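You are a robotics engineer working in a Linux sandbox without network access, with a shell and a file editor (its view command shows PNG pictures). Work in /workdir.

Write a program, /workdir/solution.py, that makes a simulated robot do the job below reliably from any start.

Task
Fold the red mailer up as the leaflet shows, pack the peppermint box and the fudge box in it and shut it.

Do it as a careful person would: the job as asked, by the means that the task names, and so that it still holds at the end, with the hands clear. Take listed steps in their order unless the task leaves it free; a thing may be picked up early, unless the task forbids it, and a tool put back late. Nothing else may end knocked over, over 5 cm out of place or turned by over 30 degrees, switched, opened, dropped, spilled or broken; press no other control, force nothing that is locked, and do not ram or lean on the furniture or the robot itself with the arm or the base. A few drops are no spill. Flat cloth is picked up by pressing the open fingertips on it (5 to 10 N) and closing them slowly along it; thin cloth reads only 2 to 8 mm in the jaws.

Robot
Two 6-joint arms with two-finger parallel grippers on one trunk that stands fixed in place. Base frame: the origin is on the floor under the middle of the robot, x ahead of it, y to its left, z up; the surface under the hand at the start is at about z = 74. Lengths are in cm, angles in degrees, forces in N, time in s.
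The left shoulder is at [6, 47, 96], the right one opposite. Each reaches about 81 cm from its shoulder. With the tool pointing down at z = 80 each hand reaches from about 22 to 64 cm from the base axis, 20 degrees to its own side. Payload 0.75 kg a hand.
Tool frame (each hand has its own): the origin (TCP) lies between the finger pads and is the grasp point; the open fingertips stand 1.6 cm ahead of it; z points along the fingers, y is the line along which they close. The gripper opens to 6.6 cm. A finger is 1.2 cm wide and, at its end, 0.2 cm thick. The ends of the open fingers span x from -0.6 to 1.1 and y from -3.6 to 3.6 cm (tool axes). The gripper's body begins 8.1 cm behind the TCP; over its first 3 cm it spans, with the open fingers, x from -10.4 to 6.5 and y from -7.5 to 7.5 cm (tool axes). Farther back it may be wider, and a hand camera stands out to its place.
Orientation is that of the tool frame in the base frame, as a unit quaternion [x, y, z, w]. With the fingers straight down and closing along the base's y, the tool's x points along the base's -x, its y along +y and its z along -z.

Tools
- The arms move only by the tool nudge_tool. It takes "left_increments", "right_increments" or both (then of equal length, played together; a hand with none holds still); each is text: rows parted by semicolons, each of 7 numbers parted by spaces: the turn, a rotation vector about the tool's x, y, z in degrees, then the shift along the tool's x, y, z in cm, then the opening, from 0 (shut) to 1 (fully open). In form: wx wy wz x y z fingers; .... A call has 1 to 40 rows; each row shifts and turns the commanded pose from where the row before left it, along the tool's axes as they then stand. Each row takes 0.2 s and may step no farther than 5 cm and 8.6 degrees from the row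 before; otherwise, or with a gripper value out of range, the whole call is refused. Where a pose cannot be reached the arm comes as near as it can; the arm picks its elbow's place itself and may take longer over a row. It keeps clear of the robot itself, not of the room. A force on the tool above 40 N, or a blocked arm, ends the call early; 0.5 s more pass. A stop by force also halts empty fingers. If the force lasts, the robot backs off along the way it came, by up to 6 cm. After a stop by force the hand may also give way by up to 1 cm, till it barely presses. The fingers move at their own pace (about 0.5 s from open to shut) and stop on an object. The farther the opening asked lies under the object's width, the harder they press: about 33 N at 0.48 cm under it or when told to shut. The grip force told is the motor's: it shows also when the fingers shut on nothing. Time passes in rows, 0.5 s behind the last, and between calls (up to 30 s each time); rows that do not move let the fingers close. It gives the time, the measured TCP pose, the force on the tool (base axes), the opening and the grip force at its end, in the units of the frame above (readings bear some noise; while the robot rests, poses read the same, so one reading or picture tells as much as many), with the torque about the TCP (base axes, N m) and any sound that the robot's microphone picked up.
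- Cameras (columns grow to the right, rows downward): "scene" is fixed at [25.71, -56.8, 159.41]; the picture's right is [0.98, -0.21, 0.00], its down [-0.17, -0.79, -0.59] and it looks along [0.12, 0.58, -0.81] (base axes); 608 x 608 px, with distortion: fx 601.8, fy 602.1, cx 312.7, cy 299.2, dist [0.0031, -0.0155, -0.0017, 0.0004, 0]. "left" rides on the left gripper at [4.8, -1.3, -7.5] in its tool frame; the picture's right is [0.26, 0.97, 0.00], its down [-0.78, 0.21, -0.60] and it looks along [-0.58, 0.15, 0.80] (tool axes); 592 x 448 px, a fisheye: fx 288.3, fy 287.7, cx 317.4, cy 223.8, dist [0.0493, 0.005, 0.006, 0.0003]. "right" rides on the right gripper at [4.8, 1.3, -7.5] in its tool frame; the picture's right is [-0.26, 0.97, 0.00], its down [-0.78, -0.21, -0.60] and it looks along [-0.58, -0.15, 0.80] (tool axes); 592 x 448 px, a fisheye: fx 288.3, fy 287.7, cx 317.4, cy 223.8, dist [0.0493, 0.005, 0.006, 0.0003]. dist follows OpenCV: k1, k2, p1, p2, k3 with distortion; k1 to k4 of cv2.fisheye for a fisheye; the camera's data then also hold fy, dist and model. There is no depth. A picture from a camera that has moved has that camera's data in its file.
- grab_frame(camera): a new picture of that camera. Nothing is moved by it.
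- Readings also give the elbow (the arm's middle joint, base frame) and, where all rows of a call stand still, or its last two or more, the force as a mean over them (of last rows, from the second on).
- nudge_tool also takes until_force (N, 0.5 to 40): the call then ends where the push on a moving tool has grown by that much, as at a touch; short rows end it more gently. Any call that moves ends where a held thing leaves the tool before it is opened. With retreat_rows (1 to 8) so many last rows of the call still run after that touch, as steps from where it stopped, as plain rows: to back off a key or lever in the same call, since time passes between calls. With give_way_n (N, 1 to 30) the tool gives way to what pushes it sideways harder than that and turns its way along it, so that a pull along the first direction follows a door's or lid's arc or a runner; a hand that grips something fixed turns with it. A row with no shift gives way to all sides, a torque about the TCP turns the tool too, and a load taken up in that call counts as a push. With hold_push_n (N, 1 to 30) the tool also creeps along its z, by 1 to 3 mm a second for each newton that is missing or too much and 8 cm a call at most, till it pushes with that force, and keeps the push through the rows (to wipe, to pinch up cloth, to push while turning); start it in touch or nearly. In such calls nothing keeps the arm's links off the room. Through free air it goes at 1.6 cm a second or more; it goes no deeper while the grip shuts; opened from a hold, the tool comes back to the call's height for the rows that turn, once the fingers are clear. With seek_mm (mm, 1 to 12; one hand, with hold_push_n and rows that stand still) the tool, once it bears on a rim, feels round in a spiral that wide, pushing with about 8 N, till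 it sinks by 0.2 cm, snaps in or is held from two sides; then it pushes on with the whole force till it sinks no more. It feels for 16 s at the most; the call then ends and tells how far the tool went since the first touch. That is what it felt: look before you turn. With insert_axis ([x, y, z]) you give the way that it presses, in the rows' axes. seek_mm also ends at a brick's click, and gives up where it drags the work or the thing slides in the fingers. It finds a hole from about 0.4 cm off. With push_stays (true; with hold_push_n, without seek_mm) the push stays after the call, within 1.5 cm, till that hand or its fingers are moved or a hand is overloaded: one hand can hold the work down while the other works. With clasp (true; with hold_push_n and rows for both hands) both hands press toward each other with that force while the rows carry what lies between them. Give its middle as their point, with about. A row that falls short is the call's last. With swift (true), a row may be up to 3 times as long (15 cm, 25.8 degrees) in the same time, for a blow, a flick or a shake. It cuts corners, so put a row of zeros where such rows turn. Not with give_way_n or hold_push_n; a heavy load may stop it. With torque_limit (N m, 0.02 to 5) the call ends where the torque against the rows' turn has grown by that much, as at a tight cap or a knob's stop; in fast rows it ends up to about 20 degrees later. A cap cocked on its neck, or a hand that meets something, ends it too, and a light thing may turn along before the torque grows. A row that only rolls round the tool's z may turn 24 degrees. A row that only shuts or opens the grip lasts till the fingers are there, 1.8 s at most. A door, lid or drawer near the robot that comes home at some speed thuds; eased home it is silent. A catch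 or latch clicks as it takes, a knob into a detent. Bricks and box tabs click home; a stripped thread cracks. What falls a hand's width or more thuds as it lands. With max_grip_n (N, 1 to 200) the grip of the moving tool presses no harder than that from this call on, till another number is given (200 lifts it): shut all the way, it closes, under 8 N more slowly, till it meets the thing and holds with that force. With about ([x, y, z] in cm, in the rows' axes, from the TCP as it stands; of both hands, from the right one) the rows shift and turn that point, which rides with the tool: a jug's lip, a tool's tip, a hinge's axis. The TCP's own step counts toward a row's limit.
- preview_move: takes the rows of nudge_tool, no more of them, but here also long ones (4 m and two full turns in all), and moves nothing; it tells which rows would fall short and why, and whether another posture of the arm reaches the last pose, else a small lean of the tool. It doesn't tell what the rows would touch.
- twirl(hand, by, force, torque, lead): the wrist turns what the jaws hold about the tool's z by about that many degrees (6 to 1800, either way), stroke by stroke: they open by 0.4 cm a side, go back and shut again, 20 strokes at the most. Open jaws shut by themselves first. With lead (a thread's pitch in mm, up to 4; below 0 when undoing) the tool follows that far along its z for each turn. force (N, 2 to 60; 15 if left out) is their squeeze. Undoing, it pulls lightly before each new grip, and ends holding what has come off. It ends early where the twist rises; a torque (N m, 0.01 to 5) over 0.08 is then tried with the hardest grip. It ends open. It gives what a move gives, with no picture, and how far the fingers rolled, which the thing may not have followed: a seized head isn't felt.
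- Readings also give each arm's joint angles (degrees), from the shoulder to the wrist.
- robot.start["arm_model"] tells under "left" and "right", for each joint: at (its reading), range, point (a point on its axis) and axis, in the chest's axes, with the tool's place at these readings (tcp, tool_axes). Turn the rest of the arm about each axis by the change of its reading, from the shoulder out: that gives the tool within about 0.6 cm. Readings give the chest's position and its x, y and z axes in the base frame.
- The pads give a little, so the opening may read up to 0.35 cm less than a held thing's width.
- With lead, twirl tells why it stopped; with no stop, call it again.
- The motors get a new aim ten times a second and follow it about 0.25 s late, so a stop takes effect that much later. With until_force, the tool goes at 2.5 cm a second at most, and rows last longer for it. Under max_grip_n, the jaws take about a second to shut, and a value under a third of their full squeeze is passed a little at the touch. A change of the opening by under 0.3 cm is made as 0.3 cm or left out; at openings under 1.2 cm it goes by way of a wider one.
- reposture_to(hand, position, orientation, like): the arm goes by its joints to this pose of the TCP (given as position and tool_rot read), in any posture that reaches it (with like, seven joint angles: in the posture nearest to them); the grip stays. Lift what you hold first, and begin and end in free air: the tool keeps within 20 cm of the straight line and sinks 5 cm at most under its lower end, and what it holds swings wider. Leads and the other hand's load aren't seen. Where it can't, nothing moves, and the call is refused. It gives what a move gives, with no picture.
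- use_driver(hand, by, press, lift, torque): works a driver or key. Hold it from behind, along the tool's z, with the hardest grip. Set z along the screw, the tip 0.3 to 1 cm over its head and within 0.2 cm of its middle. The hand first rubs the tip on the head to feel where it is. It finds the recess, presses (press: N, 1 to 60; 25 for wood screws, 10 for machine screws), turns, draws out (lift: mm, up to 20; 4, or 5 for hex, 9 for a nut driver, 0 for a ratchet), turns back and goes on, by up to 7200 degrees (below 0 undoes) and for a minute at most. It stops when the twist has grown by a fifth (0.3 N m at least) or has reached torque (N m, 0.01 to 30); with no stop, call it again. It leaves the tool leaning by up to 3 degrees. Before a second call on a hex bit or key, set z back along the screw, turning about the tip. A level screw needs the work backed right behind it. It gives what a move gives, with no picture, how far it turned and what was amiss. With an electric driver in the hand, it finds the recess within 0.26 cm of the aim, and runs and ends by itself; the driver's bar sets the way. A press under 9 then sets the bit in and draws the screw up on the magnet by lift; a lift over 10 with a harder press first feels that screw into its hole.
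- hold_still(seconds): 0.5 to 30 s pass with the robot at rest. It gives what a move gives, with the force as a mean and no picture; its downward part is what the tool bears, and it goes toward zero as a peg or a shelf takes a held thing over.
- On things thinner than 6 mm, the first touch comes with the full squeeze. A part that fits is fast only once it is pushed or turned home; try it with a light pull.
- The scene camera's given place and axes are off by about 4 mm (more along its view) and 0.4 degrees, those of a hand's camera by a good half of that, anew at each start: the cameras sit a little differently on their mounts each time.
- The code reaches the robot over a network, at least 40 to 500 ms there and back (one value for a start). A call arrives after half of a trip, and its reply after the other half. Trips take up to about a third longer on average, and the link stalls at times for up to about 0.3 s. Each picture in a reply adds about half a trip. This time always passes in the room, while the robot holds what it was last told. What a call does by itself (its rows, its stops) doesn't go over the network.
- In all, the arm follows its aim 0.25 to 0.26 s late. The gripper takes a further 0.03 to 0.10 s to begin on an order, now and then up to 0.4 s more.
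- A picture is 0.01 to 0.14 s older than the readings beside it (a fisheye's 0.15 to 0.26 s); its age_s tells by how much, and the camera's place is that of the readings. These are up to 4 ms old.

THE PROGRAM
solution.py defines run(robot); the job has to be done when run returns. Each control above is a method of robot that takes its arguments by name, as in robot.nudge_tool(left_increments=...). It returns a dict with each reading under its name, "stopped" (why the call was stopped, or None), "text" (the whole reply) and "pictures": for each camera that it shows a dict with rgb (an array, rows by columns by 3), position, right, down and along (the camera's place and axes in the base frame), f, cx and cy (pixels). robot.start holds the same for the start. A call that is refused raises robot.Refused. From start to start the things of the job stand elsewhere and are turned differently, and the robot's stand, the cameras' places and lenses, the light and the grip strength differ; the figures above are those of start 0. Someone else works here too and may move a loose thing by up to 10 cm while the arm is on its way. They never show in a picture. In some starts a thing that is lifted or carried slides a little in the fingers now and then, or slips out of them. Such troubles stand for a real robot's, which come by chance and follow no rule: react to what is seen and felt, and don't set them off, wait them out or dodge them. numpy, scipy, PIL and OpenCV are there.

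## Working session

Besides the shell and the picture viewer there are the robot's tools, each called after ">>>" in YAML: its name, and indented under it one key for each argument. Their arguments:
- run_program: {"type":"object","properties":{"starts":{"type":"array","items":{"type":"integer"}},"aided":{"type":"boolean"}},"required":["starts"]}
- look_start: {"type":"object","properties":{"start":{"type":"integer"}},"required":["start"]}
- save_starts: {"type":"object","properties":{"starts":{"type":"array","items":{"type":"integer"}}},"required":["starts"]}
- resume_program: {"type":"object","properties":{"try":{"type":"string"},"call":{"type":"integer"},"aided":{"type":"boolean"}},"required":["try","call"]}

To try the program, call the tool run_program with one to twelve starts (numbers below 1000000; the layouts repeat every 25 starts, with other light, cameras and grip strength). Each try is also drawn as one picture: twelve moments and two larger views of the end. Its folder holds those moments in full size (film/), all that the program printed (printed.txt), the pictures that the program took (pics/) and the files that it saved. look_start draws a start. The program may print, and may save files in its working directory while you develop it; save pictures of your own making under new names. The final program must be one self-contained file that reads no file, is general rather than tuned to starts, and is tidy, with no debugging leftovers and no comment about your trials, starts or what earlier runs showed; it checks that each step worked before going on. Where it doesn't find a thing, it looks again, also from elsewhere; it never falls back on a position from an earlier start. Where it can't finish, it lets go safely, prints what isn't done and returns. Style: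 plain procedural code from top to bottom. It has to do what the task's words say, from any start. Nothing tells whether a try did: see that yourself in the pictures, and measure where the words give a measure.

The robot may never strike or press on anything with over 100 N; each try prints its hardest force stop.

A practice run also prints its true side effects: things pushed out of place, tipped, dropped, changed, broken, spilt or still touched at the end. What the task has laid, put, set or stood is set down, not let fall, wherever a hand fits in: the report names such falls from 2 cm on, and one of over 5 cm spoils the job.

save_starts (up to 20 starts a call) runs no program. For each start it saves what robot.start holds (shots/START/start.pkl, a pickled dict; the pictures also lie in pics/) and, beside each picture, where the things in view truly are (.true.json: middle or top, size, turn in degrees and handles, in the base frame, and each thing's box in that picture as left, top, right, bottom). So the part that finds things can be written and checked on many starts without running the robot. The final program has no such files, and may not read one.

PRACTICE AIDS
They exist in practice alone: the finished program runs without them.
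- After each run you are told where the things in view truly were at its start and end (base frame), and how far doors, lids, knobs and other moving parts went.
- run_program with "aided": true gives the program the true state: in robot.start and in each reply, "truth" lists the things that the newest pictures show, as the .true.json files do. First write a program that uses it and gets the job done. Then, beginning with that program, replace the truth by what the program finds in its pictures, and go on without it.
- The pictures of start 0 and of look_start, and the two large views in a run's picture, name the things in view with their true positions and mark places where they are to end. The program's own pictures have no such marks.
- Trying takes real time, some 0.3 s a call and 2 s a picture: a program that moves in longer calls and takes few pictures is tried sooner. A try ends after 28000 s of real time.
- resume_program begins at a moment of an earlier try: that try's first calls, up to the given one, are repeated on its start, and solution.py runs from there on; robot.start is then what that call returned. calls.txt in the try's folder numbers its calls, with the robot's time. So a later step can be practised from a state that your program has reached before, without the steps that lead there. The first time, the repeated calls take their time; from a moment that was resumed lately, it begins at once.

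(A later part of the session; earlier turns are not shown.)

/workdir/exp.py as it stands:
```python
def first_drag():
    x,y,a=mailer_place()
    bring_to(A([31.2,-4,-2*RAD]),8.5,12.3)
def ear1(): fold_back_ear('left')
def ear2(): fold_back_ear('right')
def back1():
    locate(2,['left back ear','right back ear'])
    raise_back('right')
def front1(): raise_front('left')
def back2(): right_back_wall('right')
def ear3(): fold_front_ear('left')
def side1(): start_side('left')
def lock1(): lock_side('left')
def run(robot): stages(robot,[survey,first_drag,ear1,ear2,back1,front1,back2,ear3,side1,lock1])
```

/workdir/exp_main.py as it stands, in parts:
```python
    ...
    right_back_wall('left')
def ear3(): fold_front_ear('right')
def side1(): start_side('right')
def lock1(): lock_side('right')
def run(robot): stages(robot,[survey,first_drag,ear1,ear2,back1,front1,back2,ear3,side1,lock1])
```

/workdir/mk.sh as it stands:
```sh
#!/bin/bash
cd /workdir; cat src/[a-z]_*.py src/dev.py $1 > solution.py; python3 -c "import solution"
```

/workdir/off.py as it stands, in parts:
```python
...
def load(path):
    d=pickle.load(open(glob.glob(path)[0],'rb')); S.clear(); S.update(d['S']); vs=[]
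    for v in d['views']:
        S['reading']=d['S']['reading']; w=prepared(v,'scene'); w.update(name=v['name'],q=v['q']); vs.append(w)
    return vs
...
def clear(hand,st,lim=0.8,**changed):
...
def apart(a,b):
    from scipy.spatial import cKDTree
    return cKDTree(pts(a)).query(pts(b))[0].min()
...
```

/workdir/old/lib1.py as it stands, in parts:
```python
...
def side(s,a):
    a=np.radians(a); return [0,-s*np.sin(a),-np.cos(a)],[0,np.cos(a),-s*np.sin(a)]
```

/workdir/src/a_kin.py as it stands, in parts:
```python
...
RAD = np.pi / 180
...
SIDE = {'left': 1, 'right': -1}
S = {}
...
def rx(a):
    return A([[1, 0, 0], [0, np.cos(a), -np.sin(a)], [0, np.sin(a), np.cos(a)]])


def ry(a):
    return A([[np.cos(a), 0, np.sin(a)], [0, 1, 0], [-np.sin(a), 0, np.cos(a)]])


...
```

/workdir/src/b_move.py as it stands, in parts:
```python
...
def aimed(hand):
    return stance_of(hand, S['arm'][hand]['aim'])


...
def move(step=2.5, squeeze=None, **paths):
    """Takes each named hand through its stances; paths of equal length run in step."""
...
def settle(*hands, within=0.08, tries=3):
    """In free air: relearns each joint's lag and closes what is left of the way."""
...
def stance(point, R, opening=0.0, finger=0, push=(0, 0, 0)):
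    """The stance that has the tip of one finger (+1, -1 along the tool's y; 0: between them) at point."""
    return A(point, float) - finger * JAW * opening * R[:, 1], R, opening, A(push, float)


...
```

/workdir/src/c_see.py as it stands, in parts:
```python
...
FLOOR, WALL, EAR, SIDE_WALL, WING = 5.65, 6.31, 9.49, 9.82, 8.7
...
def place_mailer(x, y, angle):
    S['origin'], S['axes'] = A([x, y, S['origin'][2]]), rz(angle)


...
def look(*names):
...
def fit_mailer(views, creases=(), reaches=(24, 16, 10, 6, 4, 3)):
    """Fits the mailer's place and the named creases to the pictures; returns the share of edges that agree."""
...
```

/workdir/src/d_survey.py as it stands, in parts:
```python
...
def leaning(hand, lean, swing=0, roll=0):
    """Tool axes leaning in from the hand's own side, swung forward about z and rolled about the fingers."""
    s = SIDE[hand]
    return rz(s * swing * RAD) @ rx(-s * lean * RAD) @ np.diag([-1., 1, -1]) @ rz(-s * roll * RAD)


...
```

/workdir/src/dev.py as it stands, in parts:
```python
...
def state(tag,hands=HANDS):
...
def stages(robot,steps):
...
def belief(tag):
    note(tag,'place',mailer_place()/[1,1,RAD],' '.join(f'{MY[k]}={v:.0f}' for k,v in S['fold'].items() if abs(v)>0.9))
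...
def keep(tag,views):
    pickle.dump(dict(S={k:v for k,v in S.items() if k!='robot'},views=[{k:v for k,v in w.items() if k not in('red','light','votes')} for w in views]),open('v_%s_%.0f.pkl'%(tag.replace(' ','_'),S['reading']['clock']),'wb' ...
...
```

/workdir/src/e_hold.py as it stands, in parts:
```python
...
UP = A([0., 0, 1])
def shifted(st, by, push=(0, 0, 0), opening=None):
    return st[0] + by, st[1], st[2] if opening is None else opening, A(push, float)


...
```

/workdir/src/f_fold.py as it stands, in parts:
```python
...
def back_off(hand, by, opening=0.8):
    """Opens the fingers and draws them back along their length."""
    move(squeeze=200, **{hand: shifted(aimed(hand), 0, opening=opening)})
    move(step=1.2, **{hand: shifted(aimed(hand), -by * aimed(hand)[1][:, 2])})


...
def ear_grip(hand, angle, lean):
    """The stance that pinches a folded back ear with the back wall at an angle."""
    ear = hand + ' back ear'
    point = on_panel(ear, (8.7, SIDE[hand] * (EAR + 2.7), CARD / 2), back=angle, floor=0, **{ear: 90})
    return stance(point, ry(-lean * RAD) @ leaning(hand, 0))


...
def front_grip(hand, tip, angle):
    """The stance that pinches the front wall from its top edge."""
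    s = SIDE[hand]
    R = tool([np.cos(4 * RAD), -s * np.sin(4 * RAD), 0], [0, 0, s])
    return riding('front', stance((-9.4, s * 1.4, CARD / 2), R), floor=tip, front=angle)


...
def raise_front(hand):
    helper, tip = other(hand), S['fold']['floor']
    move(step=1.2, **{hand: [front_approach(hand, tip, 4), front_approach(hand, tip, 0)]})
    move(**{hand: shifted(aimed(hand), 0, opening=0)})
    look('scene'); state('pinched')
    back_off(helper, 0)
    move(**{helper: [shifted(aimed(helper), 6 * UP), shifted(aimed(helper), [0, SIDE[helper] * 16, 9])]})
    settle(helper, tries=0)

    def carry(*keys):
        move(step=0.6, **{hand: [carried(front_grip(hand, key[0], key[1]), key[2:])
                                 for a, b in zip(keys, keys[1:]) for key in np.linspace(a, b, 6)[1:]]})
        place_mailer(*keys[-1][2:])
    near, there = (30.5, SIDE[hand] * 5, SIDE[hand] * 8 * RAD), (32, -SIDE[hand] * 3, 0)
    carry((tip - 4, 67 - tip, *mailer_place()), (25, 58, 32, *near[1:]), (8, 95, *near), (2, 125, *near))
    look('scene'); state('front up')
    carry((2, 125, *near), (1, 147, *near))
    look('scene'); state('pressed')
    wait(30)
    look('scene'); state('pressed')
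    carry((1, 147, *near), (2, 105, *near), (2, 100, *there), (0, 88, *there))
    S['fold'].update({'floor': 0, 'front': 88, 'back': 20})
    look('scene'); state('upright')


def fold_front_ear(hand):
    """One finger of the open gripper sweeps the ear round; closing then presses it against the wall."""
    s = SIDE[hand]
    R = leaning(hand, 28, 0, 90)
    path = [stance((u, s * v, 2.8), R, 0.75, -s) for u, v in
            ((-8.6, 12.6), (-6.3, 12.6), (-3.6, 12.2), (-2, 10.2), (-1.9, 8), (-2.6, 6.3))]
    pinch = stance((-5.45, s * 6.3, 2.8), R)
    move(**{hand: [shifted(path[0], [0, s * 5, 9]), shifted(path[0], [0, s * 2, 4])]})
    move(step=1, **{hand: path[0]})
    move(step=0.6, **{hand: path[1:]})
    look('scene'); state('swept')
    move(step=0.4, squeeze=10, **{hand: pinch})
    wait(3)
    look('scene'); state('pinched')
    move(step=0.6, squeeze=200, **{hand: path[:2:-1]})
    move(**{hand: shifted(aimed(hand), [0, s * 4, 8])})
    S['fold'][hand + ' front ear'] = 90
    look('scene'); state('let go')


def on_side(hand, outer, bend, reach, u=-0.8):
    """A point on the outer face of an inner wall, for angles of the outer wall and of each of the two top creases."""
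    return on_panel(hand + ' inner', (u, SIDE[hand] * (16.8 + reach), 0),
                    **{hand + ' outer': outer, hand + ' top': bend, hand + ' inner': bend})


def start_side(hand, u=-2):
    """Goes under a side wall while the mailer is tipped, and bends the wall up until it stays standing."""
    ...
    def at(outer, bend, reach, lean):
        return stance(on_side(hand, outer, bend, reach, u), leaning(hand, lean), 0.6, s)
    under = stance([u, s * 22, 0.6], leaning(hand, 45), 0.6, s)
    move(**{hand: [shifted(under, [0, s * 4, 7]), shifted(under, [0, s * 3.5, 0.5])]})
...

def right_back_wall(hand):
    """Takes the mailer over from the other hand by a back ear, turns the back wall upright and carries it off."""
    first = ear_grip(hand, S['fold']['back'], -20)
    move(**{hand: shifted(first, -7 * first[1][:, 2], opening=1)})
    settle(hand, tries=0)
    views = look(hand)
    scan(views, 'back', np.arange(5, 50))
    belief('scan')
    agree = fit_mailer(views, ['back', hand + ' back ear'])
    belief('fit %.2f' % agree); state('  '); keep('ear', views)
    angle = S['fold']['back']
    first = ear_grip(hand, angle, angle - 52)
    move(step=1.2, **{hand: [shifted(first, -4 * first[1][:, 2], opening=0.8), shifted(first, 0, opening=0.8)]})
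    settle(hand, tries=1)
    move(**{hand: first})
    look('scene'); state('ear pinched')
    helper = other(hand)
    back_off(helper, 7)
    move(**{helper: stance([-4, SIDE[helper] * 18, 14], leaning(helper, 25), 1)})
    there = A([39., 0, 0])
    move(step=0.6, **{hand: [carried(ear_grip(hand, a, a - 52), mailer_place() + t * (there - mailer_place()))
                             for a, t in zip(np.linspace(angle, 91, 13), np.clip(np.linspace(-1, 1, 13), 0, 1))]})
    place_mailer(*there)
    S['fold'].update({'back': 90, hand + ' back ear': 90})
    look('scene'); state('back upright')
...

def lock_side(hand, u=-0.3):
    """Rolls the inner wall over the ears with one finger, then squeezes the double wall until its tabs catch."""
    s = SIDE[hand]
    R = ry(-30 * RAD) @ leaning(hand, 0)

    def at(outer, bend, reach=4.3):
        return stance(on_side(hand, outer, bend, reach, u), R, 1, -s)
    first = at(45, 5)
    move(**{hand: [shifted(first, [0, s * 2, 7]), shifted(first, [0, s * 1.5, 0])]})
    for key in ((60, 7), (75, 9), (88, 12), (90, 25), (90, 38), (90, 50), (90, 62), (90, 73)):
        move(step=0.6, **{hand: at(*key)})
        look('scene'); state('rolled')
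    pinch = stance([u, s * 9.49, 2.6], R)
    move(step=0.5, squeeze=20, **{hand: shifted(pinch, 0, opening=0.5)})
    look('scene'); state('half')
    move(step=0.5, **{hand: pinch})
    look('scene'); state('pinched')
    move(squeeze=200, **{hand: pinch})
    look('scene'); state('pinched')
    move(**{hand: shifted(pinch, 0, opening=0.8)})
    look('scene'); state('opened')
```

```bash
cd /workdir && for s in 7 0; do grep -E "desync|ODD|stop|==" runs/044_start$s/log.txt | cut -c1-60; sed -n '/upright/,$p' runs/044_start$s/log.txt | cut -c1-210; done
```

```text
== survey done, call 31, t=44 M(0.0,-0.1,0.1,y-0,t0) |l 2.8,
== first_drag done, call 54, t=81 M(0.1,-0.2,0.1,y-0,t0) |l 
== ear1 done, call 84, t=152 M(0.3,-0.5,0.2,y-1,t0) lbe=102 
== ear2 done, call 114, t=229 M(0.6,-0.4,0.2,y-0,t0) lbe=102
== back1 done, call 143, t=312 M(1.8,-0.2,4.3,y0,t44) B=42 F
== front1 done, call 163, t=380 M(0.2,0.0,0.2,y0,t0) B=26 F=
== back2 done, call 180, t=410 M(-0.0,0.0,0.3,y-0,t2) B=89 F
== ear3 done, call 194, t=439 M(2.6,1.0,0.2,y-14,t1) B=90 F=
== side1 done, call 219, t=487 M(2.5,1.1,0.2,y-14,t0) B=89 F
== lock1 done, call 257, t=535 M(2.4,1.1,0.1,y-14,t0) B=89 F
upright M(0.2,0.0,0.2,y0,t0) B=26 F=88 lbe=102 lfe=-1 rbe=90 rfe=-1 |l -5.6,1.4,3.8 e0.2,-0.0,-0.1 f20 w0.18 |r 7.7,-27.3,11.9 e-0.0,-0.3,0.2 f3 
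== front1 done, call 163, t=380 M(0.2,0.0,0.2,y0,t0) B=26 F=88 lbe=102 lfe=-1 rbe=90 rfe=-1 |l -5.6,1.4,3.8 e0.2,-0.0,-0.1 f16 w0.18 |r 7.7,-27.3,12.0 e-0.0,-0.3,0.2 f2 
scan place [32. -3.  0.] F=88 B=25 lbe=106 rbe=106
fit 0.88 place [32.   -2.96  0.38] F=88 B=25 lbe=106 rbe=106
   M(0.2,-0.0,0.2,y-0,t0) B=26 F=87 lbe=102 lfe=-1 rbe=90 rfe=-1 |l -5.7,1.4,3.8 e0.1,0.0,-0.1 f14 w0.18 |r 9.9,-9.5,10.0 e0.0,0.1,-0.3 f24 
ear pinched M(0.1,-0.0,0.2,y-0,t1) B=26 F=87 lbe=102 lfe=-1 rbe=90 rfe=-1 |l -5.7,1.4,3.9 e0.1,-0.0,0.0 f9 w0.18 |r 7.1,-9.6,3.6 e-0.1,-0.1,-0.2 f8 w0.18 
back upright M(-1.4,-0.9,0.3,y8,t2) B=89 F=84 lfe=-1 rbe=98 rfe=-1 |l -11.1,15.2,14.3 e0.1,0.2,0.3 f10 |r 3.0,-9.4,3.4 e0.1,0.1,0.2 f12 w0.18 
fit 0.90 place [37.61 -0.84  8.12] F=91 B=90 lbe=106 rbe=90
   M(-0.0,0.0,0.3,y-0,t2) B=89 F=84 lfe=-1 rbe=98 rfe=-1 |l -7.3,17.2,14.3 e0.1,0.2,0.3 f10 |r 3.1,-9.1,3.4 e0.1,0.0,0.2 f11 w0.18 
== back2 done, call 180, t=410 M(-0.0,0.0,0.3,y-0,t2) B=89 F=84 lfe=-1 rbe=98 rfe=-1 |l -7.3,17.2,14.3 e0.1,0.2,0.3 f9 |r 3.2,-9.1,3.4 e0.1,0.1,0.2 f9 w0.18 
swept M(1.9,0.7,0.3,y-10,t1) B=90 F=110 lbe=102 lfe=2 rbe=88 rfe=-1 |l -5.2,6.1,2.9 e-0.1,-0.2,0.1 f14 |r 3.3,-9.2,3.3 e0.3,-0.1,0.1 f5 w0.18 
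pinched M(1.9,0.8,0.3,y-10,t1) B=90 F=85 lbe=102 lfe=1 rbe=88 rfe=-1 |l -5.5,6.2,2.8 e-0.1,-0.1,-0.0 f7 |r 3.3,-9.2,3.2 e0.3,-0.0,0.1 f4 w0.18 
let go M(2.7,1.0,0.2,y-14,t1) B=90 F=85 lfe=1 rbe=84 rfe=-1 |l -4.6,14.0,10.8 e-0.1,-0.2,0.0 f14 |r 3.3,-9.2,3.2 e0.3,0.0,0.1 f4 w0.18 
== ear3 done, call 194, t=439 M(2.6,1.0,0.2,y-14,t1) B=90 F=85 lfe=1 rbe=84 rfe=-1 |l -4.6,14.0,10.8 e-0.2,-0.2,-0.0 f13 |r 3.3,-9.2,3.2 e0.3,0.0,0.1 f3 w0.18 
under M(2.5,0.8,1.0,y-15,t4) B=88 F=85 lfe=1 rbe=83 rfe=-1 ro=2 |l -2.0,20.6,2.1 e-0.0,0.0,0.1 f12 |r 3.0,-9.6,3.5 e0.0,-0.2,0.1 f13 w0.18 
set down M(2.5,0.9,0.3,y-15,t1) B=89 F=85 lfe=1 li=3 lo=2 lt=3 rbe=83 rfe=-1 |l -1.9,19.8,3.7 e0.1,0.0,0.0 f11 |r 3.1,-9.3,3.3 e0.1,-0.2,0.1 f15 w0.18 
pushed M(2.6,1.0,0.3,y-14,t1) B=89 F=85 lfe=1 lt=1 rbe=84 rfe=-1 |l -1.9,17.3,8.8 e0.1,0.2,-0.1 f10 |r 3.1,-9.2,3.3 e0.1,-0.1,0.1 f11 w0.18 
pushed M(2.5,1.0,0.3,y-14,t1) B=89 F=85 lbe=102 lfe=1 rbe=84 rfe=-1 |l -1.8,9.8,12.4 e0.2,0.1,0.1 f13 |r 3.2,-9.2,3.3 e0.1,0.0,0.1 f8 w0.18 
pushed M(2.5,1.1,0.2,y-14,t1) B=89 F=85 lfe=1 rbe=84 rfe=-1 |l -1.6,6.0,11.8 e0.4,0.1,0.1 f16 |r 3.2,-9.1,3.3 e0.1,0.0,0.1 f6 w0.18 
let go M(2.5,1.1,0.2,y-14,t0) B=89 F=85 lbe=102 lfe=1 rbe=84 rfe=-1 |l -2.0,21.2,15.9 e-0.0,0.1,0.1 f13 |r 3.1,-9.1,3.1 e0.1,0.0,-0.0 f4 w0.18 
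== side1 done, call 219, t=487 M(2.5,1.1,0.2,y-14,t0) B=89 F=85 lbe=102 lfe=1 rbe=84 rfe=-1 |l -2.1,21.2,15.9 e-0.1,0.1,0.1 f14 |r 3.1,-9.1,3.1 e0.1,0.0,-0.0 f4 w0.18 
rolled M(2.4,1.1,0.1,y-14,t0) B=89 F=85 lfe=1 lt=1 rbe=84 rfe=-1 |l 0.0,17.9,10.6 e0.3,-0.0,0.2 f14 |r 3.1,-9.2,3.1 e0.1,0.0,-0.1 f2 w0.18 
rolled M(2.4,1.1,0.1,y-14,t0) B=89 F=85 lbe=102 lfe=1 rbe=84 rfe=-1 |l 0.0,14.9,11.4 e0.3,0.1,0.2 f13 |r 3.1,-9.2,3.1 e0.1,0.0,-0.1 f4 w0.18 
rolled M(2.4,1.1,0.1,y-14,t0) B=89 F=85 lbe=102 lfe=1 rbe=84 rfe=-1 |l 0.1,11.9,11.4 e0.4,0.2,0.3 f14 |r 3.1,-9.1,3.1 e0.1,0.0,-0.1 f3 w0.18 
rolled M(2.4,1.1,0.1,y-14,t0) B=89 F=85 lbe=102 lfe=1 rbe=84 rfe=-1 |l 0.1,9.7,10.2 e0.4,0.1,0.2 f15 |r 3.2,-9.1,3.1 e0.1,0.0,-0.1 f3 w0.18 
rolled M(2.4,1.1,0.1,y-14,t0) B=89 F=85 lbe=102 lfe=1 rbe=84 rfe=-1 |l -0.0,8.6,8.2 e0.3,0.0,0.1 f14 |r 3.1,-9.1,3.1 e0.1,0.0,-0.1 f3 w0.18 
rolled M(2.4,1.1,0.1,y-14,t0) B=89 F=85 lbe=102 lfe=1 rbe=84 rfe=-1 |l 0.0,8.4,6.4 e0.3,0.0,0.1 f13 |r 3.1,-9.1,3.1 e0.1,0.0,-0.1 f3 w0.18 
rolled M(2.4,1.1,0.1,y-14,t0) B=89 F=72 lbe=102 lt=1 rbe=84 rfe=-1 |l -0.1,8.7,4.8 e0.2,-0.2,0.3 f6 |r 3.2,-9.1,3.1 e0.1,0.0,-0.1 f3 w0.18 
rolled M(2.4,1.1,0.1,y-14,t0) B=89 F=62 lbe=102 lfe=-3 lt=1 rbe=84 rfe=-1 |l -0.1,9.8,3.5 e0.2,-0.2,0.3 f7 |r 3.2,-9.1,3.1 e0.1,0.0,-0.1 f5 w0.18 
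half M(2.4,1.1,0.1,y-14,t0) B=89 F=61 lbe=102 lfe=-2 lt=1 rbe=84 rfe=-1 |l 0.0,9.3,2.8 e0.3,-0.1,0.2 f16 |r 3.2,-9.1,3.1 e0.1,0.0,-0.1 f2 w0.18 
pinched M(2.4,1.1,0.1,y-14,t0) B=89 F=64 lbe=102 lfe=-2 lt=1 rbe=84 rfe=-1 |l 0.0,9.3,2.9 e0.3,-0.2,0.3 f5 |r 3.2,-9.1,3.1 e0.1,0.0,-0.1 f3 w0.18 
pinched M(2.4,1.1,0.1,y-14,t0) B=89 F=64 lbe=102 lfe=-2 lt=1 rbe=84 rfe=-1 |l 0.0,9.3,2.8 e0.3,-0.2,0.2 f5 |r 3.2,-9.1,3.1 e0.1,0.0,-0.1 f2 w0.18 
opened M(2.4,1.1,0.1,y-14,t0) B=89 F=60 lbe=102 lfe=-2 lt=1 rbe=84 rfe=-1 |l 0.1,9.3,2.8 e0.4,-0.2,0.2 f4 |r 3.2,-9.1,3.1 e0.1,0.0,-0.1 f3 w0.18 
== lock1 done, call 257, t=535 M(2.4,1.1,0.1,y-14,t0) B=89 F=60 lbe=102 lfe=-2 lt=1 rbe=84 rfe=-1 |l 0.1,9.3,2.9 e0.4,-0.2,0.3 f3 |r 3.2,-9.1,3.1 e0.1,0.0,-0.1 f3 w0.18 
== survey done, call 31, t=47 M(-0.4,-0.5,0.1,y0,t0) |l -0.8
== first_drag done, call 54, t=83 M(-0.5,-0.4,0.2,y-1,t0) |l
== ear1 done, call 84, t=156 M(-0.2,-0.3,0.2,y-2,t0) lbe=102
== ear2 done, call 114, t=233 M(0.1,-0.1,0.2,y-1,t0) lbe=102
== back1 done, call 143, t=317 M(1.2,-0.1,4.4,y0,t44) B=42 L
== front1 done, call 163, t=385 M(-0.5,0.2,0.2,y0,t0) B=27 F
== back2 done, call 180, t=416 M(-0.5,-0.3,0.1,y-0,t0) B=91 
== ear3 done, call 194, t=444 M(2.4,0.7,0.1,y-15,t0) B=92 F=
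== side1 done, call 219, t=493 M(2.3,0.8,0.1,y-15,t0) B=92 F
== lock1 done, call 257, t=543 M(2.1,0.8,0.1,y-14,t0) B=92 F
upright M(-0.4,0.2,0.2,y0,t0) B=27 F=88 lbe=102 lfe=-1 rbe=90 rfe=-1 |l -5.6,1.4,3.9 e0.2,-0.0,-0.0 f18 w0.18 |r 6.9,-26.4,11.9 e-0.0,-0.1,0.1 f3 
== front1 done, call 163, t=385 M(-0.5,0.2,0.2,y0,t0) B=27 F=88 lbe=102 lfe=-1 rbe=90 rfe=-1 |l -5.6,1.4,3.9 e0.1,0.0,-0.0 f16 w0.18 |r 6.9,-26.4,11.9 e-0.0,-0.1,0.1 f4 
scan place [32. -3.  0.] F=88 B=26 lbe=104 rbe=106
fit 0.92 place [31.88 -2.48 -0.29] F=88 B=27 lbe=104 rbe=106
   M(-0.4,-0.3,0.2,y0,t0) B=27 F=87 lbe=102 lfe=-1 rbe=90 rfe=-1 |l -5.6,0.9,3.9 e0.1,0.0,0.0 f12 w0.18 |r 10.1,-10.0,10.2 e-0.0,-0.0,-0.1 f19 
ear pinched M(-0.4,-0.2,0.2,y0,t1) B=27 F=87 lbe=102 lfe=-1 rbe=91 rfe=-1 |l -5.6,0.9,4.0 e0.1,0.0,0.1 f9 w0.18 |r 7.5,-9.5,4.1 e0.3,0.0,0.2 f16 w0.18 
back upright M(-1.5,-0.9,0.1,y7,t0) B=91 F=84 lfe=-1 rbe=97 rfe=-1 |l -11.1,15.6,14.3 e-0.1,0.1,0.3 f8 |r 3.0,-9.4,3.6 e0.1,0.1,0.5 f9 w0.18 
fit 0.94 place [37.92 -0.54  7.12] F=88 B=92 lbe=104 rbe=90
   M(-0.5,-0.3,0.1,y-0,t0) B=91 F=84 lfe=-1 rbe=97 rfe=-1 |l -7.9,17.3,14.3 e-0.1,0.1,0.3 f8 |r 3.0,-9.2,3.6 e0.2,0.1,0.5 f9 w0.18 
== back2 done, call 180, t=416 M(-0.5,-0.3,0.1,y-0,t0) B=91 F=84 lfe=-1 rbe=97 rfe=-1 |l -7.9,17.3,14.3 e-0.0,0.1,0.3 f8 |r 3.0,-9.3,3.6 e0.2,0.1,0.5 f9 w0.18 
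swept M(1.4,0.4,0.1,y-10,t0) B=92 F=106 lbe=102 lfe=2 rbe=87 rfe=-1 |l -5.2,6.0,3.1 e-0.2,-0.3,0.3 f13 |r 3.1,-9.4,3.6 e0.3,0.0,0.4 f8 w0.18 
pinched M(1.4,0.4,0.1,y-10,t0) B=92 F=85 lbe=102 lfe=1 rbe=87 rfe=-1 |l -5.7,6.1,2.9 e-0.3,-0.2,0.1 f7 |r 3.1,-9.4,3.6 e0.3,0.0,0.4 f8 w0.18 
let go M(2.4,0.7,0.1,y-15,t0) B=92 F=85 lfe=1 rbe=82 rfe=-1 |l -4.7,14.4,10.8 e-0.2,0.2,-0.0 f11 |r 3.1,-9.4,3.6 e0.3,0.0,0.4 f7 w0.18 
== ear3 done, call 194, t=444 M(2.4,0.7,0.1,y-15,t0) B=92 F=85 lfe=1 rbe=82 rfe=-1 |l -4.7,14.4,10.8 e-0.2,0.2,-0.0 f10 |r 3.1,-9.4,3.6 e0.3,0.0,0.4 f8 w0.18 
under M(2.5,0.5,1.0,y-16,t4) B=90 lfe=1 rbe=81 rfe=-1 ro=2 rt=1 |l -1.9,20.5,2.0 e0.1,-0.1,0.0 f8 |r 3.1,-9.7,3.8 e0.2,-0.1,0.4 f11 w0.19 
set down M(2.4,0.7,0.1,y-16,t0) B=91 F=85 lfe=1 rbe=82 rfe=-1 rt=1 |l -2.0,19.6,3.8 e0.0,-0.1,0.1 f9 |r 3.1,-9.4,3.6 e0.3,-0.0,0.4 f15 w0.18 
pushed M(2.4,0.7,0.1,y-15,t0) B=91 F=85 lfe=1 rbe=82 rfe=-1 rt=1 |l -2.0,17.1,8.9 e0.0,0.1,0.0 f9 |r 3.1,-9.3,3.6 e0.3,0.0,0.4 f12 w0.18 
pushed M(2.4,0.7,0.1,y-15,t0) B=91 F=85 lbe=102 lfe=1 rbe=83 rfe=-1 rt=1 |l -1.9,9.8,12.4 e0.1,0.1,0.1 f11 |r 3.1,-9.3,3.6 e0.3,0.1,0.4 f10 w0.18 
pushed M(2.3,0.7,0.1,y-15,t0) B=91 F=85 lfe=1 rbe=83 rfe=-1 rt=1 |l -1.7,6.2,11.6 e0.3,0.3,-0.1 f12 |r 3.2,-9.3,3.6 e0.3,0.1,0.4 f10 w0.18 
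let go M(2.3,0.8,0.1,y-15,t0) B=92 F=85 lfe=1 rbe=83 rfe=-1 rt=1 |l -2.0,21.2,15.9 e-0.0,0.1,0.1 f13 |r 3.2,-9.2,3.6 e0.3,0.1,0.4 f9 w0.18 
== side1 done, call 219, t=493 M(2.3,0.8,0.1,y-15,t0) B=92 F=85 lfe=1 rbe=83 rfe=-1 rt=1 |l -2.0,21.2,15.9 e-0.0,0.2,0.1 f11 |r 3.2,-9.2,3.6 e0.3,0.1,0.4 f9 w0.18 
rolled M(2.3,0.8,0.1,y-15,t0) B=92 F=85 lfe=1 rbe=83 rfe=-1 rt=1 |l -0.1,17.9,10.6 e0.2,-0.0,0.3 f11 |r 3.2,-9.2,3.6 e0.3,0.2,0.4 f8 w0.18 
rolled M(2.3,0.8,0.1,y-15,t0) B=92 F=85 lbe=102 lfe=1 rbe=83 rfe=-1 rt=1 |l -0.0,14.8,11.5 e0.3,0.0,0.3 f11 |r 3.2,-9.2,3.6 e0.3,0.2,0.4 f8 w0.18 
rolled M(2.3,0.8,0.1,y-14,t0) B=92 F=85 lbe=102 lfe=1 rbe=83 rfe=-1 rt=1 |l 0.0,11.8,11.4 e0.3,0.1,0.2 f13 |r 3.2,-9.2,3.6 e0.3,0.2,0.4 f8 w0.18 
rolled M(2.3,0.8,0.1,y-14,t0) B=92 F=85 lbe=102 lfe=1 rbe=83 rfe=-1 rt=1 |l 0.1,9.7,10.2 e0.4,0.0,0.2 f14 |r 3.2,-9.2,3.6 e0.3,0.2,0.4 f8 w0.18 
rolled M(2.3,0.8,0.1,y-14,t0) B=92 F=85 lbe=102 lfe=1 rbe=83 rfe=-1 rt=1 |l 0.1,8.3,8.4 e0.4,-0.2,0.2 f11 |r 3.2,-9.2,3.6 e0.3,0.2,0.4 f8 w0.18 
rolled M(2.3,0.8,0.1,y-14,t0) B=92 F=83 lbe=102 lfe=1 rbe=83 rfe=-1 rt=1 |l 0.1,8.1,6.6 e0.4,-0.2,0.3 f11 |r 3.2,-9.2,3.6 e0.3,0.2,0.4 f8 w0.18 
rolled M(2.3,0.8,0.1,y-14,t0) B=92 F=70 lbe=102 rbe=83 rfe=-1 rt=1 |l 0.3,8.8,4.8 e0.6,-0.1,0.3 f6 |r 3.2,-9.2,3.6 e0.3,0.2,0.4 f8 w0.18 
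rolled M(2.2,0.8,0.1,y-14,t0) B=92 F=60 lbe=102 lfe=-3 rbe=83 rfe=-1 rt=1 |l 0.2,9.9,3.4 e0.5,-0.1,0.3 f5 |r 3.2,-9.2,3.6 e0.3,0.2,0.4 f8 w0.18 
half M(2.2,0.8,0.1,y-14,t0) B=92 F=58 lbe=102 lfe=-2 rbe=83 rfe=-1 rt=1 |l 0.1,9.2,2.8 e0.4,-0.3,0.2 f9 |r 3.2,-9.2,3.6 e0.3,0.2,0.4 f8 w0.18 
pinched M(2.2,0.8,0.1,y-14,t0) B=92 F=61 lbe=102 lfe=-2 rbe=84 rfe=-1 rt=1 |l 0.1,9.1,2.9 e0.4,-0.4,0.3 f11 |r 3.2,-9.2,3.5 e0.3,0.2,0.4 f8 w0.18 
pinched M(2.1,0.8,0.1,y-14,t0) B=92 F=61 lbe=102 lfe=-2 rbe=84 rfe=-1 rt=1 |l 0.1,9.0,2.9 e0.4,-0.5,0.3 f10 |r 3.2,-9.2,3.5 e0.3,0.2,0.4 f7 w0.18 
opened M(2.1,0.8,0.1,y-14,t0) B=92 F=58 lbe=102 lfe=-2 rbe=84 rfe=-1 rt=1 |l 0.2,9.0,2.9 e0.5,-0.5,0.3 f2 |r 3.2,-9.2,3.5 e0.3,0.2,0.4 f7 w0.18 
== lock1 done, call 257, t=543 M(2.1,0.8,0.1,y-14,t0) B=92 F=58 lbe=102 lfe=-2 rbe=84 rfe=-1 rt=1 |l 0.2,9.0,2.9 e0.5,-0.5,0.3 f2 |r 3.2,-9.2,3.5 e0.3,0.2,0.4 f7 w0.18 
```

```bash
cd /workdir
cat > t1.py <<'E'
from off import *
vs=load('runs/044_start7/v_ear_*.pkl')
S['fold'].update({'floor':0,'front':88,'back':26,'left back ear':102,'right back ear':98})
for X in (35,36.5):
  place_mailer(X,3,0); S['fold'].update({'back':26,'right front ear':0})
  H=front_grip('left',0,88); print(X,clear('left',H))
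  s=-1;hand='right'
  R = leaning(hand, 28, 0, 90)
  for u,v in ((-8.6, 12.6), (-6.3, 12.6), (-3.6, 12.2), (-2.6, 6.3)):
    st=stance((u, s * v, 3.3), R, 0.75, -s); print(' ',u,v,clear(hand,st),'%.1f'%apart(H,st))
  P=stance((-5.45, s * 6.3, 3.3), R); print('  pinch',clear(hand,P),'%.1f'%apart(H,P))
  for B in (22,27,60,91):
    E=ear_grip('left',B,B-52); print('  ear',B,clear('left',E,back=B),'%.1f'%apart(E,P))
  S['fold'].update({'back':90,'right front ear':100})
  R = ry(-30 * RAD) @ leaning(hand, 0)
  for o,b in ((45,5), (88, 12), (90, 38), (90, 62), (90, 73)):
    st=stance(on_side(hand, o, b, 4.3, 2), R, 1, -s); print(' ',o,b,clear(hand,st,**{'right outer':o,'right top':b,'right inner':b}),'%.1f'%apart(E,st))
  for o,b,r,l in [(8, 4, 4.6, 45), (35, 7, 4.4, 45), (55, 8, 4.4, 40), (75, 9, 4.4, 30), (88, 16, 4.4, 20)]:
    st=stance(on_side(hand, o, b, r, 1), ry(-15*RAD)@leaning(hand, l), 0.6, s); print('  s',o,b,clear(hand,st,**{'right outer':o,'right top':b,'right inner':b}),'%.1f'%apart(E,st))
E
python3 t1.py
```

```text
35 F -0.1(f+1 d2.5); q[61, 36, 90, 0, 50, -29]
  -8.6 12.6 platform 1.5(rail); q[57, 22, 126, 61, 17, 89] 3.2
  -6.3 12.6 rfe -0.1(f+1 d2.2); platform 1.7(rail); q[53, 23, 123, 58, 19, 91] 2.8
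  -3.6 12.2 q[50, 25, 119, 53, 22, 93] 2.6
  -2.6 6.3 q[55, 32, 106, 41, 25, 110] 0.1
  pinch F -0.1(f-1 d4.2); rfe -0.0(f-1 d4.2); q[55, 31, 106, 41, 24, 110] 0.1
  ear 22 L 0.5(big d10.0); T 0.5(big d10.0); lbe -0.1(f-1 d2.8); lw 0.8(big d10.0); q[36, 63, 41, 17, 100, 35] 13.6
  ear 27 L 0.5(big d10.0); T 0.5(big d10.0); lbe -0.1(f-1 d2.8); lw 0.8(big d10.0); q[37, 57, 51, 15, 92, 35] 12.8
  ear 60 L 0.5(big d10.0); T 0.5(big d10.0); lbe -0.1(f-1 d2.8); lw 0.8(big d10.0); q[48, 35, 91, -8, 49, 53] 7.8
  ear 91 L 0.5(big d10.0); T 0.5(big d10.0); lbe -0.1(f-1 d2.8); lw 0.8(big d10.0); q[62, 33, 111, -68, 37, 119] 6.9
  45 5 ri -0.1(f+1 d1.0); q[55, 18, 118, -46, 35, 92] 15.2
  88 12 ri -0.1(f+1 d2.8); q[62, 25, 98, -37, 47, 85] 7.7
  90 38 T -0.1(big d10.6); ri -0.1(f+1 d0.5); q[64, 33, 91, -37, 48, 88] 3.5
  90 62 L 0.5(big d10.0); T -0.1(big d10.6); ri -0.1(f+1 d0.2); q[64, 37, 93, -41, 44, 92] 3.4
  90 73 L 0.1(big d10.6); T -0.1(big d10.6); rw 0.1(big d10.0); ri -0.1(f+1 d0.2); q[63, 37, 96, -43, 41, 95] 4.4
  s 8 4 ri -0.1(f-1 d1.8); q[30, 26, 132, 114, 34, -83] 21.3
  s 35 7 ri -0.1(f-1 d1.8); q[35, 18, 129, 101, 29, -64] 17.7
  s 55 8 ri -0.0(f-1 d0.0); q[41, 15, 123, 78, 21, -34] 14.2
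  s 75 9 ri -0.0(f-1 d0.0); q[50, 18, 110, 24, 22, 26] 10.0
  s 88 16 T 0.5(big d10.0); ri -0.1(f-1 d0.0); q[56, 26, 95, -1, 35, 54] 5.9
36.5 F -0.1(f+1 d2.5); q[60, 37, 87, 0, 51, -31]
  -8.6 12.6 platform 1.5(rail); q[55, 23, 124, 59, 19, 90] 3.2
  -6.3 12.6 rfe -0.1(f+1 d2.2); q[51, 24, 121, 55, 21, 92] 2.8
  -3.6 12.2 q[49, 26, 116, 51, 24, 94] 2.6
  -2.6 6.3 q[53, 33, 103, 40, 26, 110] 0.1
  pinch F -0.1(f-1 d4.2); rfe -0.0(f-1 d4.2); q[53, 33, 104, 40, 26, 110] 0.1
  ear 22 L 0.5(big d10.0); T 0.5(big d10.0); lbe -0.1(f-1 d2.8); lw 0.8(big d10.0); q[35, 69, 31, 17, 105, 36] BAD 13.6
  ear 27 L 0.5(big d10.0); T 0.5(big d10.0); lbe -0.1(f-1 d2.8); lw 0.8(big d10.0); q[36, 61, 44, 15, 95, 35] 12.8
  ear 60 L 0.5(big d10.0); T 0.5(big d10.0); lbe -0.1(f-1 d2.8); lw 0.8(big d10.0); q[47, 36, 88, -8, 50, 51] 7.8
  ear 91 L 0.5(big d10.0); T 0.5(big d10.0); lbe -0.1(f-1 d2.8); lw 0.8(big d10.0); q[60, 33, 109, -68, 36, 117] 6.9
  45 5 ri -0.1(f+1 d1.0); q[54, 19, 116, -45, 35, 89] 15.2
  88 12 ri -0.1(f+1 d2.8); q[60, 27, 96, -36, 47, 83] 7.7
  90 38 T -0.1(big d10.6); ri -0.1(f+1 d0.5); q[62, 34, 89, -37, 48, 86] 3.5
  90 62 L 0.5(big d10.0); T -0.1(big d10.6); ri -0.1(f+1 d0.2); q[62, 38, 91, -40, 43, 90] 3.4
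  90 73 L 0.1(big d10.6); T -0.1(big d10.6); rw 0.1(big d10.0); ri -0.1(f+1 d0.2); q[62, 38, 94, -42, 41, 92] 4.4
  s 8 4 ri -0.1(f-1 d1.8); q[29, 27, 129, 110, 34, -80] 21.3
  s 35 7 ri -0.1(f-1 d1.8); q[33, 19, 127, 97, 30, -61] 17.7
  s 55 8 ri -0.0(f-1 d0.0); q[40, 17, 120, 75, 22, -32] 14.2
  s 75 9 ri -0.0(f-1 d0.0); q[48, 19, 108, 25, 23, 24] 10.0
  s 88 16 T 0.5(big d10.0); ri -0.1(f-1 d0.0); q[55, 27, 93, 0, 36, 52] 5.9
```

```bash
cd /workdir && cat > t1.py <<'E'
from off import *
vs=load('runs/044_start7/v_ear_*.pkl')
S['fold'].update({'floor':0,'front':88,'back':26,'left back ear':102,'right back ear':98})
for X,Y,a,lean in ((36,2,10,36),(36,2,10,42),(36,1,15,42)):
  place_mailer(X,Y,a*RAD); S['fold'].update({'back':26,'right front ear':0})
  H=front_grip('left',0,88); print(X,Y,a,lean,clear('left',H))
  s=-1;hand='right'
  R = leaning(hand, lean, 0, 90)
  for u,v in ((-8.6, 12.6), (-3.6, 12.2), (-1.9,8), (-2.6, 6.6)):
    st=stance((u, s * v, 3), R, 0.75, -s); print(' ',u,v,clear(hand,st),'%.1f'%apart(H,st))
  P=stance((-5.45, s * 6.6, 3), R); print('  pinch',clear(hand,P),'%.1f'%apart(H,P))
  for B in (22,91):
    E=ear_grip('left',B,B-52); print('  ear',B,clear('left',E,0.4,back=B),'%.1f'%apart(E,P))
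  S['fold'].update({'back':90,'right front ear':100})
  R = ry(-30 * RAD) @ leaning(hand, 0)
  for o,b in ((45,5), (90, 62)):
    st=stance(on_side(hand, o, b, 4.3, -.3), R, 1, -s); print(' ',o,b,clear(hand,st,**{'right outer':o,'right top':b,'right inner':b}),'%.1f'%apart(E,st))
  for o,b,r,l in [(8, 4, 4.6, 45), (55, 8, 4.4, 40), (75, 9, 4.4, 30), (88, 16, 4.4, 20)]:
    st=stance(on_side(hand, o, b, r, -2), leaning(hand, l), 0.6, s); print('  s',o,b,clear(hand,st,**{'right outer':o,'right top':b,'right inner':b}),'%.1f'%apart(E,st))
E
python3 t1.py
```

```text
36 2 10 36 F -0.1(f+1 d2.5); q[62, 39, 83, -1, 53, -18]
  -8.6 12.6 q[43, 25, 127, 78, 30, 53] 4.7
  -3.6 12.2 q[40, 29, 116, 67, 34, 62] 4.1
  -1.9 8 q[44, 33, 108, 62, 34, 72] 0.5
  -2.6 6.6 q[46, 34, 107, 63, 32, 73] 0.4
  pinch F -0.1(f-1 d4.5); rfe -0.1(f-1 d5.5); q[46, 33, 108, 63, 32, 73] 0.4
  ear 22 lbe -0.1(f-1 d2.8); q[35, 57, 53, 21, 91, 41] 15.1
  ear 91 lbe -0.1(f-1 d2.8); q[65, 36, 105, -59, 45, 120] 8.7
  45 5 ri -0.1(f+1 d1.0); q[50, 17, 120, -45, 27, 78] 15.5
  90 62 ri -0.1(f+1 d0.2); q[62, 34, 99, -43, 35, 85] 3.4
  s 8 4 ri -0.1(f-1 d1.5); q[23, 32, 116, 70, 47, -45] 20.9
  s 55 8 ri 0.0(f-1 d0.0); q[33, 22, 110, 55, 46, -16] 14.1
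  s 75 9 ri 0.0(f-1 d0.0); q[42, 23, 100, 36, 46, 9] 9.9
  s 88 16 T -0.1(big d10.6); ri 0.0(f-1 d0.0); q[50, 29, 87, 20, 52, 29] 5.9
36 2 10 42 F -0.1(f+1 d2.5); q[62, 39, 83, -1, 53, -18]
  -8.6 12.6 q[41, 26, 129, 90, 35, 39] 5.8
  -3.6 12.2 q[37, 31, 118, 79, 37, 49] 5.2
  -1.9 8 q[41, 34, 110, 75, 36, 58] 1.3
  -2.6 6.6 q[44, 35, 109, 76, 35, 59] 0.7
  pinch F -0.1(f-1 d4.5); rfe -0.1(f-1 d6.2); q[44, 34, 110, 77, 35, 58] 0.3
  ear 22 lbe -0.1(f-1 d2.8); q[35, 57, 53, 21, 91, 41] 16.0
  ear 91 lbe -0.1(f-1 d2.8); q[65, 36, 105, -59, 45, 120] 9.8
  45 5 ri -0.1(f+1 d1.0); q[50, 17, 120, -45, 27, 78] 15.5
  90 62 ri -0.1(f+1 d0.2); q[62, 34, 99, -43, 35, 85] 3.4
  s 8 4 ri -0.1(f-1 d1.5); q[23, 32, 116, 70, 47, -45] 20.9
  s 55 8 ri 0.0(f-1 d0.0); q[33, 22, 110, 55, 46, -16] 14.1
  s 75 9 ri 0.0(f-1 d0.0); q[42, 23, 100, 36, 46, 9] 9.9
  s 88 16 T -0.1(big d10.6); ri 0.0(f-1 d0.0); q[50, 29, 87, 20, 52, 29] 5.9
36 1 15 42 F -0.1(f+1 d2.5); q[63, 42, 78, -1, 56, -11]
  -8.6 12.6 q[36, 27, 126, 79, 39, 41] 5.8
  -3.6 12.2 q[34, 32, 115, 71, 42, 50] 5.2
  -1.9 8 q[39, 36, 107, 69, 41, 57] 1.3
  -2.6 6.6 q[41, 35, 108, 70, 40, 58] 0.7
  pinch F -0.1(f-1 d4.5); rfe -0.1(f-1 d6.2); q[41, 35, 108, 71, 39, 57] 0.3
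  ear 22 lbe -0.1(f-1 d2.8); q[35, 55, 59, 23, 87, 45] 16.0
  ear 91 lbe -0.1(f-1 d2.8); q[66, 38, 100, -54, 50, 120] 9.8
  45 5 ri -0.1(f+1 d1.0); q[46, 17, 119, -42, 23, 67] 15.5
  90 62 ri -0.1(f+1 d0.2); q[59, 32, 102, -44, 30, 80] 3.4
  s 8 4 ri -0.1(f-1 d1.5); q[20, 35, 109, 63, 52, -43] 20.9
  s 55 8 ri 0.0(f-1 d0.0); q[31, 24, 105, 52, 52, -19] 14.1
  s 75 9 ri 0.0(f-1 d0.0); q[40, 24, 97, 36, 51, 3] 9.9
  s 88 16 T -0.1(big d10.6); ri 0.0(f-1 d0.0); q[48, 29, 87, 21, 54, 22] 5.9
```

```bash
cd /workdir && python3 - <<'E'
p='src/f_fold.py'; s=open(p).read()
s=s.replace("(32, -SIDE[hand] * 3, 0)","(36, SIDE[hand] * 2, SIDE[hand] * 10 * RAD)")
s=s.replace("""    S['fold'].update({'floor': 0, 'front': 88, 'back': 20})
    look('scene'); state('upright')""","""    S['fold'].update({'floor': 0, 'front': 88, 'back': 26})
    look('scene'); state('upright')
    point, R = aimed(hand)[:2]
    pad = point - 0.8 * R[:, 2]

    def aside(lean, push):
        turn = rx(-SIDE[hand] * lean * RAD)
        return pad + turn @ (point - pad), turn @ R, 0, -push * UP
    move(squeeze=8, **{hand: [aside(0, 3), aside(26, 3), aside(23, 3)]})
    move(squeeze=200, **{hand: aside(23, 1)})
    look('scene'); state('aside')""")
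a=s.index('def fold_front_ear'); b=s.index('def on_side')
s=s[:a]+'''def check(hand, *creases):
    """Refits the mailer's place and the named creases to what one hand sees from where it is."""
    settle(hand, tries=0)
    views = look(hand)
    agree = fit_mailer(views, creases)
    belief('fit %.2f' % agree); state('  ', []); keep('check', views)
    return views


def ear_sweep(hand):
    R = leaning(hand, 30, 0, 90)
    return [stance((u, SIDE[hand] * v, 3), R, 0.75, -SIDE[hand]) for u, v in
            ((-8.6, 12.6), (-6.3, 12.6), (-3.6, 12.2), (-2, 10.2), (-1.9, 8), (-2.6, 6.5))]


def fold_front_ear(hand):
    """One finger of the open gripper sweeps the ear round; closing then clamps it against the wall."""
    s = SIDE[hand]
    move(**{hand: shifted(ear_sweep(hand)[0], [3, s * 4, 10], opening=1)})
    check(hand, 'front', 'back')
    path = ear_sweep(hand)
    move(**{hand: shifted(path[0], [0, s * 2, 4])})
    move(step=1, **{hand: path[0]})
    move(step=0.6, **{hand: path[1:]})
    look('scene'); state('swept')
    move(step=0.4, squeeze=10, **{hand: stance((-5.45, s * 6.5, 3), path[0][1])})
    move(squeeze=200, **{hand: aimed(hand)})
    look('scene'); state('pinched')
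    S['fold'][hand + ' front ear'] = 172


def leave_front_ear(hand):
    path = ear_sweep(hand)
    move(step=0.6, **{hand: path[:2:-1]})
    move(**{hand: shifted(aimed(hand), [0, SIDE[hand] * 5, 10], opening=1)})
    S['fold'][hand + ' front ear'] = 100
    look('scene'); state('let go')


'''+s[b:]
a=s.index('def right_back_wall'); b=s.index('def lock_side')
s=s[:a]+'''def right_back_wall(hand):
    """Pinches a back ear and turns the back wall upright by it."""
    first = ear_grip(hand, S['fold']['back'], -15)
    move(**{hand: shifted(first, -8 * first[1][:, 2], opening=1)})
    check(hand, 'back', hand + ' back ear')
    angle = S['fold']['back']
    first = ear_grip(hand, angle, angle - 52)
    move(step=1.2, **{hand: [shifted(first, -4 * first[1][:, 2], opening=0.8), shifted(first, 0, opening=0.8)]})
    settle(hand, tries=1)
    move(**{hand: first})
    look('scene'); state('ear pinched')
    move(step=0.5, **{hand: [ear_grip(hand, a, a - 52) for a in np.linspace(angle, 91, 13)]})
    S['fold'].update({'back': 90, hand + ' back ear': 90})
    look('scene'); state('back upright')


'''+s[b:]
s=s.replace("""        return stance(on_side(hand, outer, bend, reach, u), leaning(hand, lean), 0.6, s)
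    under""","""        R = ry(-np.interp(outer, [35, 88], [0, 22]) * RAD) @ leaning(hand, lean)
        return stance(on_side(hand, outer, bend, reach, u), R, 0.6, s)
    under""")
open(p,'w').write(s)
s=open('exp.py').read()
a=s.index('def back2')
s=s[:a]+'''def ear3(): fold_front_ear('right')
def back2():
    back_off('left',7)
    right_back_wall('left')
def side1():
    leave_front_ear('right')
    check('right','front','back','right front ear','right back ear')
    start_side('right')
def lock1(): lock_side('right')
def run(robot): stages(robot,[survey,first_drag,ear1,ear2,back1,front1,ear3,back2,side1,lock1])
'''
open('exp.py','w').write(s)
E
./mk.sh exp.py
```

```text
(no output)
```

>>> resume_program:
  try: "044_start7"
  call: 143
  aided: true

```text
start 7: the program ran to its end; ended at 538 s after 120 calls; force stops 0; side effects: post box front is still touched; post box left back ear is still touched; post box right inner is still touched; picture: runs/045_start7/film.png
truly, at the start (base frame, cm): red mailer middle [35.3, -4.2, 74.1], turned -81.0 degrees; peppermint box middle [45.3, 26.8, 74.8], turned -57.0 degrees; red mailer inside top [35.7, -4.2, 74.3], turned -81.0 degrees; fudge box middle [53.4, -30.3, 74.9], turned 10.0 degrees; red mailer right wall top middle [38.0, -20.5, 74.1], turned to 0.0 degrees (shut 90.0, open 0.0); red mailer right inner wall middle [38.6, -23.9, 74.1], turned to 0.0 degrees (shut 90.0, open 0.0); red mailer right outer wall middle [37.4, -17.1, 74.1], turned to -0.0 degrees (shut 90.0, open 0.0); red mailer right front ear middle [28.7, -17.5, 74.1], turned to -0.0 degrees (shut 90.0, open 0.0); red mailer right back ear middle [45.8, -14.7, 74.1], turned to 0.0 degrees (shut 90.0, open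 0.0); red mailer left front ear middle [24.8, 6.2, 74.1], turned to -0.0 degrees (shut 90.0, open 0.0); red mailer left wall top middle [32.6, 12.0, 74.1], turned to 0.0 degrees (shut 90.0, open 0.0); red mailer left outer wall middle [33.2, 8.6, 74.1], turned to -0.0 degrees (shut 90.0, open 0.0); red mailer left inner wall middle [32.0, 15.4, 74.1], turned to 0.0 degrees (shut 90.0, open 0.0); red mailer front wall middle [26.6, -5.7, 74.1], turned to 0.0 degrees (shut 90.0, open 0.0); red mailer left back ear middle [41.9, 9.0, 74.1], turned to 0.0 degrees (shut 90.0, open 0.0); red mailer back wall middle [44.0, -2.8, 74.1], turned to -0.0 degrees (shut 90.0, open 0.0)
truly, at the end (base frame, cm): red mailer middle [35.8, 1.3, 74.2], turned -82.0 degrees; peppermint box middle [45.3, 26.8, 74.8], turned -57.0 degrees; red mailer inside top [36.2, 1.4, 74.3], turned -82.0 degrees; fudge box middle [53.4, -30.3, 74.9], turned 10.0 degrees; red mailer right outer wall middle [37.2, -8.5, 77.3], turned to 88.3 degrees (shut 90.0, open 0.0); red mailer right inner wall middle [36.9, -6.6, 78.0], turned to 91.5 degrees (shut 90.0, open 0.0); red mailer left back ear middle [37.5, 11.0, 77.2], turned to 93.8 degrees (shut 90.0, open 0.0); red mailer right wall top middle [37.2, -8.3, 80.6], turned to 63.0 degrees (shut 90.0, open 0.0); red mailer right back ear middle [40.3, -7.6, 77.2], turned to 89.6 degrees (shut 90.0, open 0.0); red mailer right front ear middle [33.6, -8.6, 77.5], turned to 89.2 degrees (shut 90.0, open 0.0); red mailer left outer wall middle [33.9, 14.2, 74.2], turned to 0.7 degrees (shut 90.0, open 0.0); red mailer left wall top middle [33.3, 17.6, 74.2], turned to 1.2 degrees (shut 90.0, open 0.0); red mailer left lid wing middle [39.8, 13.1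, 86.0], turned to 0.4 degrees (shut 90.0, open 0.0); red mailer left front ear middle [28.0, 12.3, 77.1], turned to -1.1 degrees (shut 90.0, open 0.0); red mailer back wall middle [41.4, 2.1, 77.3], turned to 89.5 degrees (shut 90.0, open 0.0); red mailer right lid wing middle [43.1, -8.8, 86.0], turned to 0.1 degrees (shut 90.0, open 0.0)
truly, parts that move: red mailer right wall top turns from 90 (shut) to 0 (open) degrees: 0 at the start, 0 to 78.9 on the way, 63 at the end; red mailer right inner wall turns from 90 (shut) to 0 (open) degrees: 0 at the start, 0 to 111.1 on the way, 91.5 at the end; red mailer right outer wall turns from 90 (shut) to 0 (open) degrees: -0 at the start, -0 to 90.7 on the way, 88.3 at the end; red mailer right front ear turns from 90 (shut) to 0 (open) degrees: -0 at the start, -13.2 to 172 on the way, 89.2 at the end; red mailer right back ear turns from 90 (shut) to 0 (open) degrees: 0 at the start, 0 to 172 on the way, 89.6 at the end; red mailer left front ear turns from 90 (shut) to 0 (open) degrees: -0 at the start, -13.2 to 0.2 on the way, -1.1 at the end; red mailer left wall top turns from 90 (shut) to 0 (open) degrees: 0 at the start, 0 to 1.5 on the way, 1.2 at the end; red mailer left outer wall turns from 90 (shut) to 0 (open) degrees: -0 at the start, -0 to 2.5 on the way, 0.7 at the end
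```

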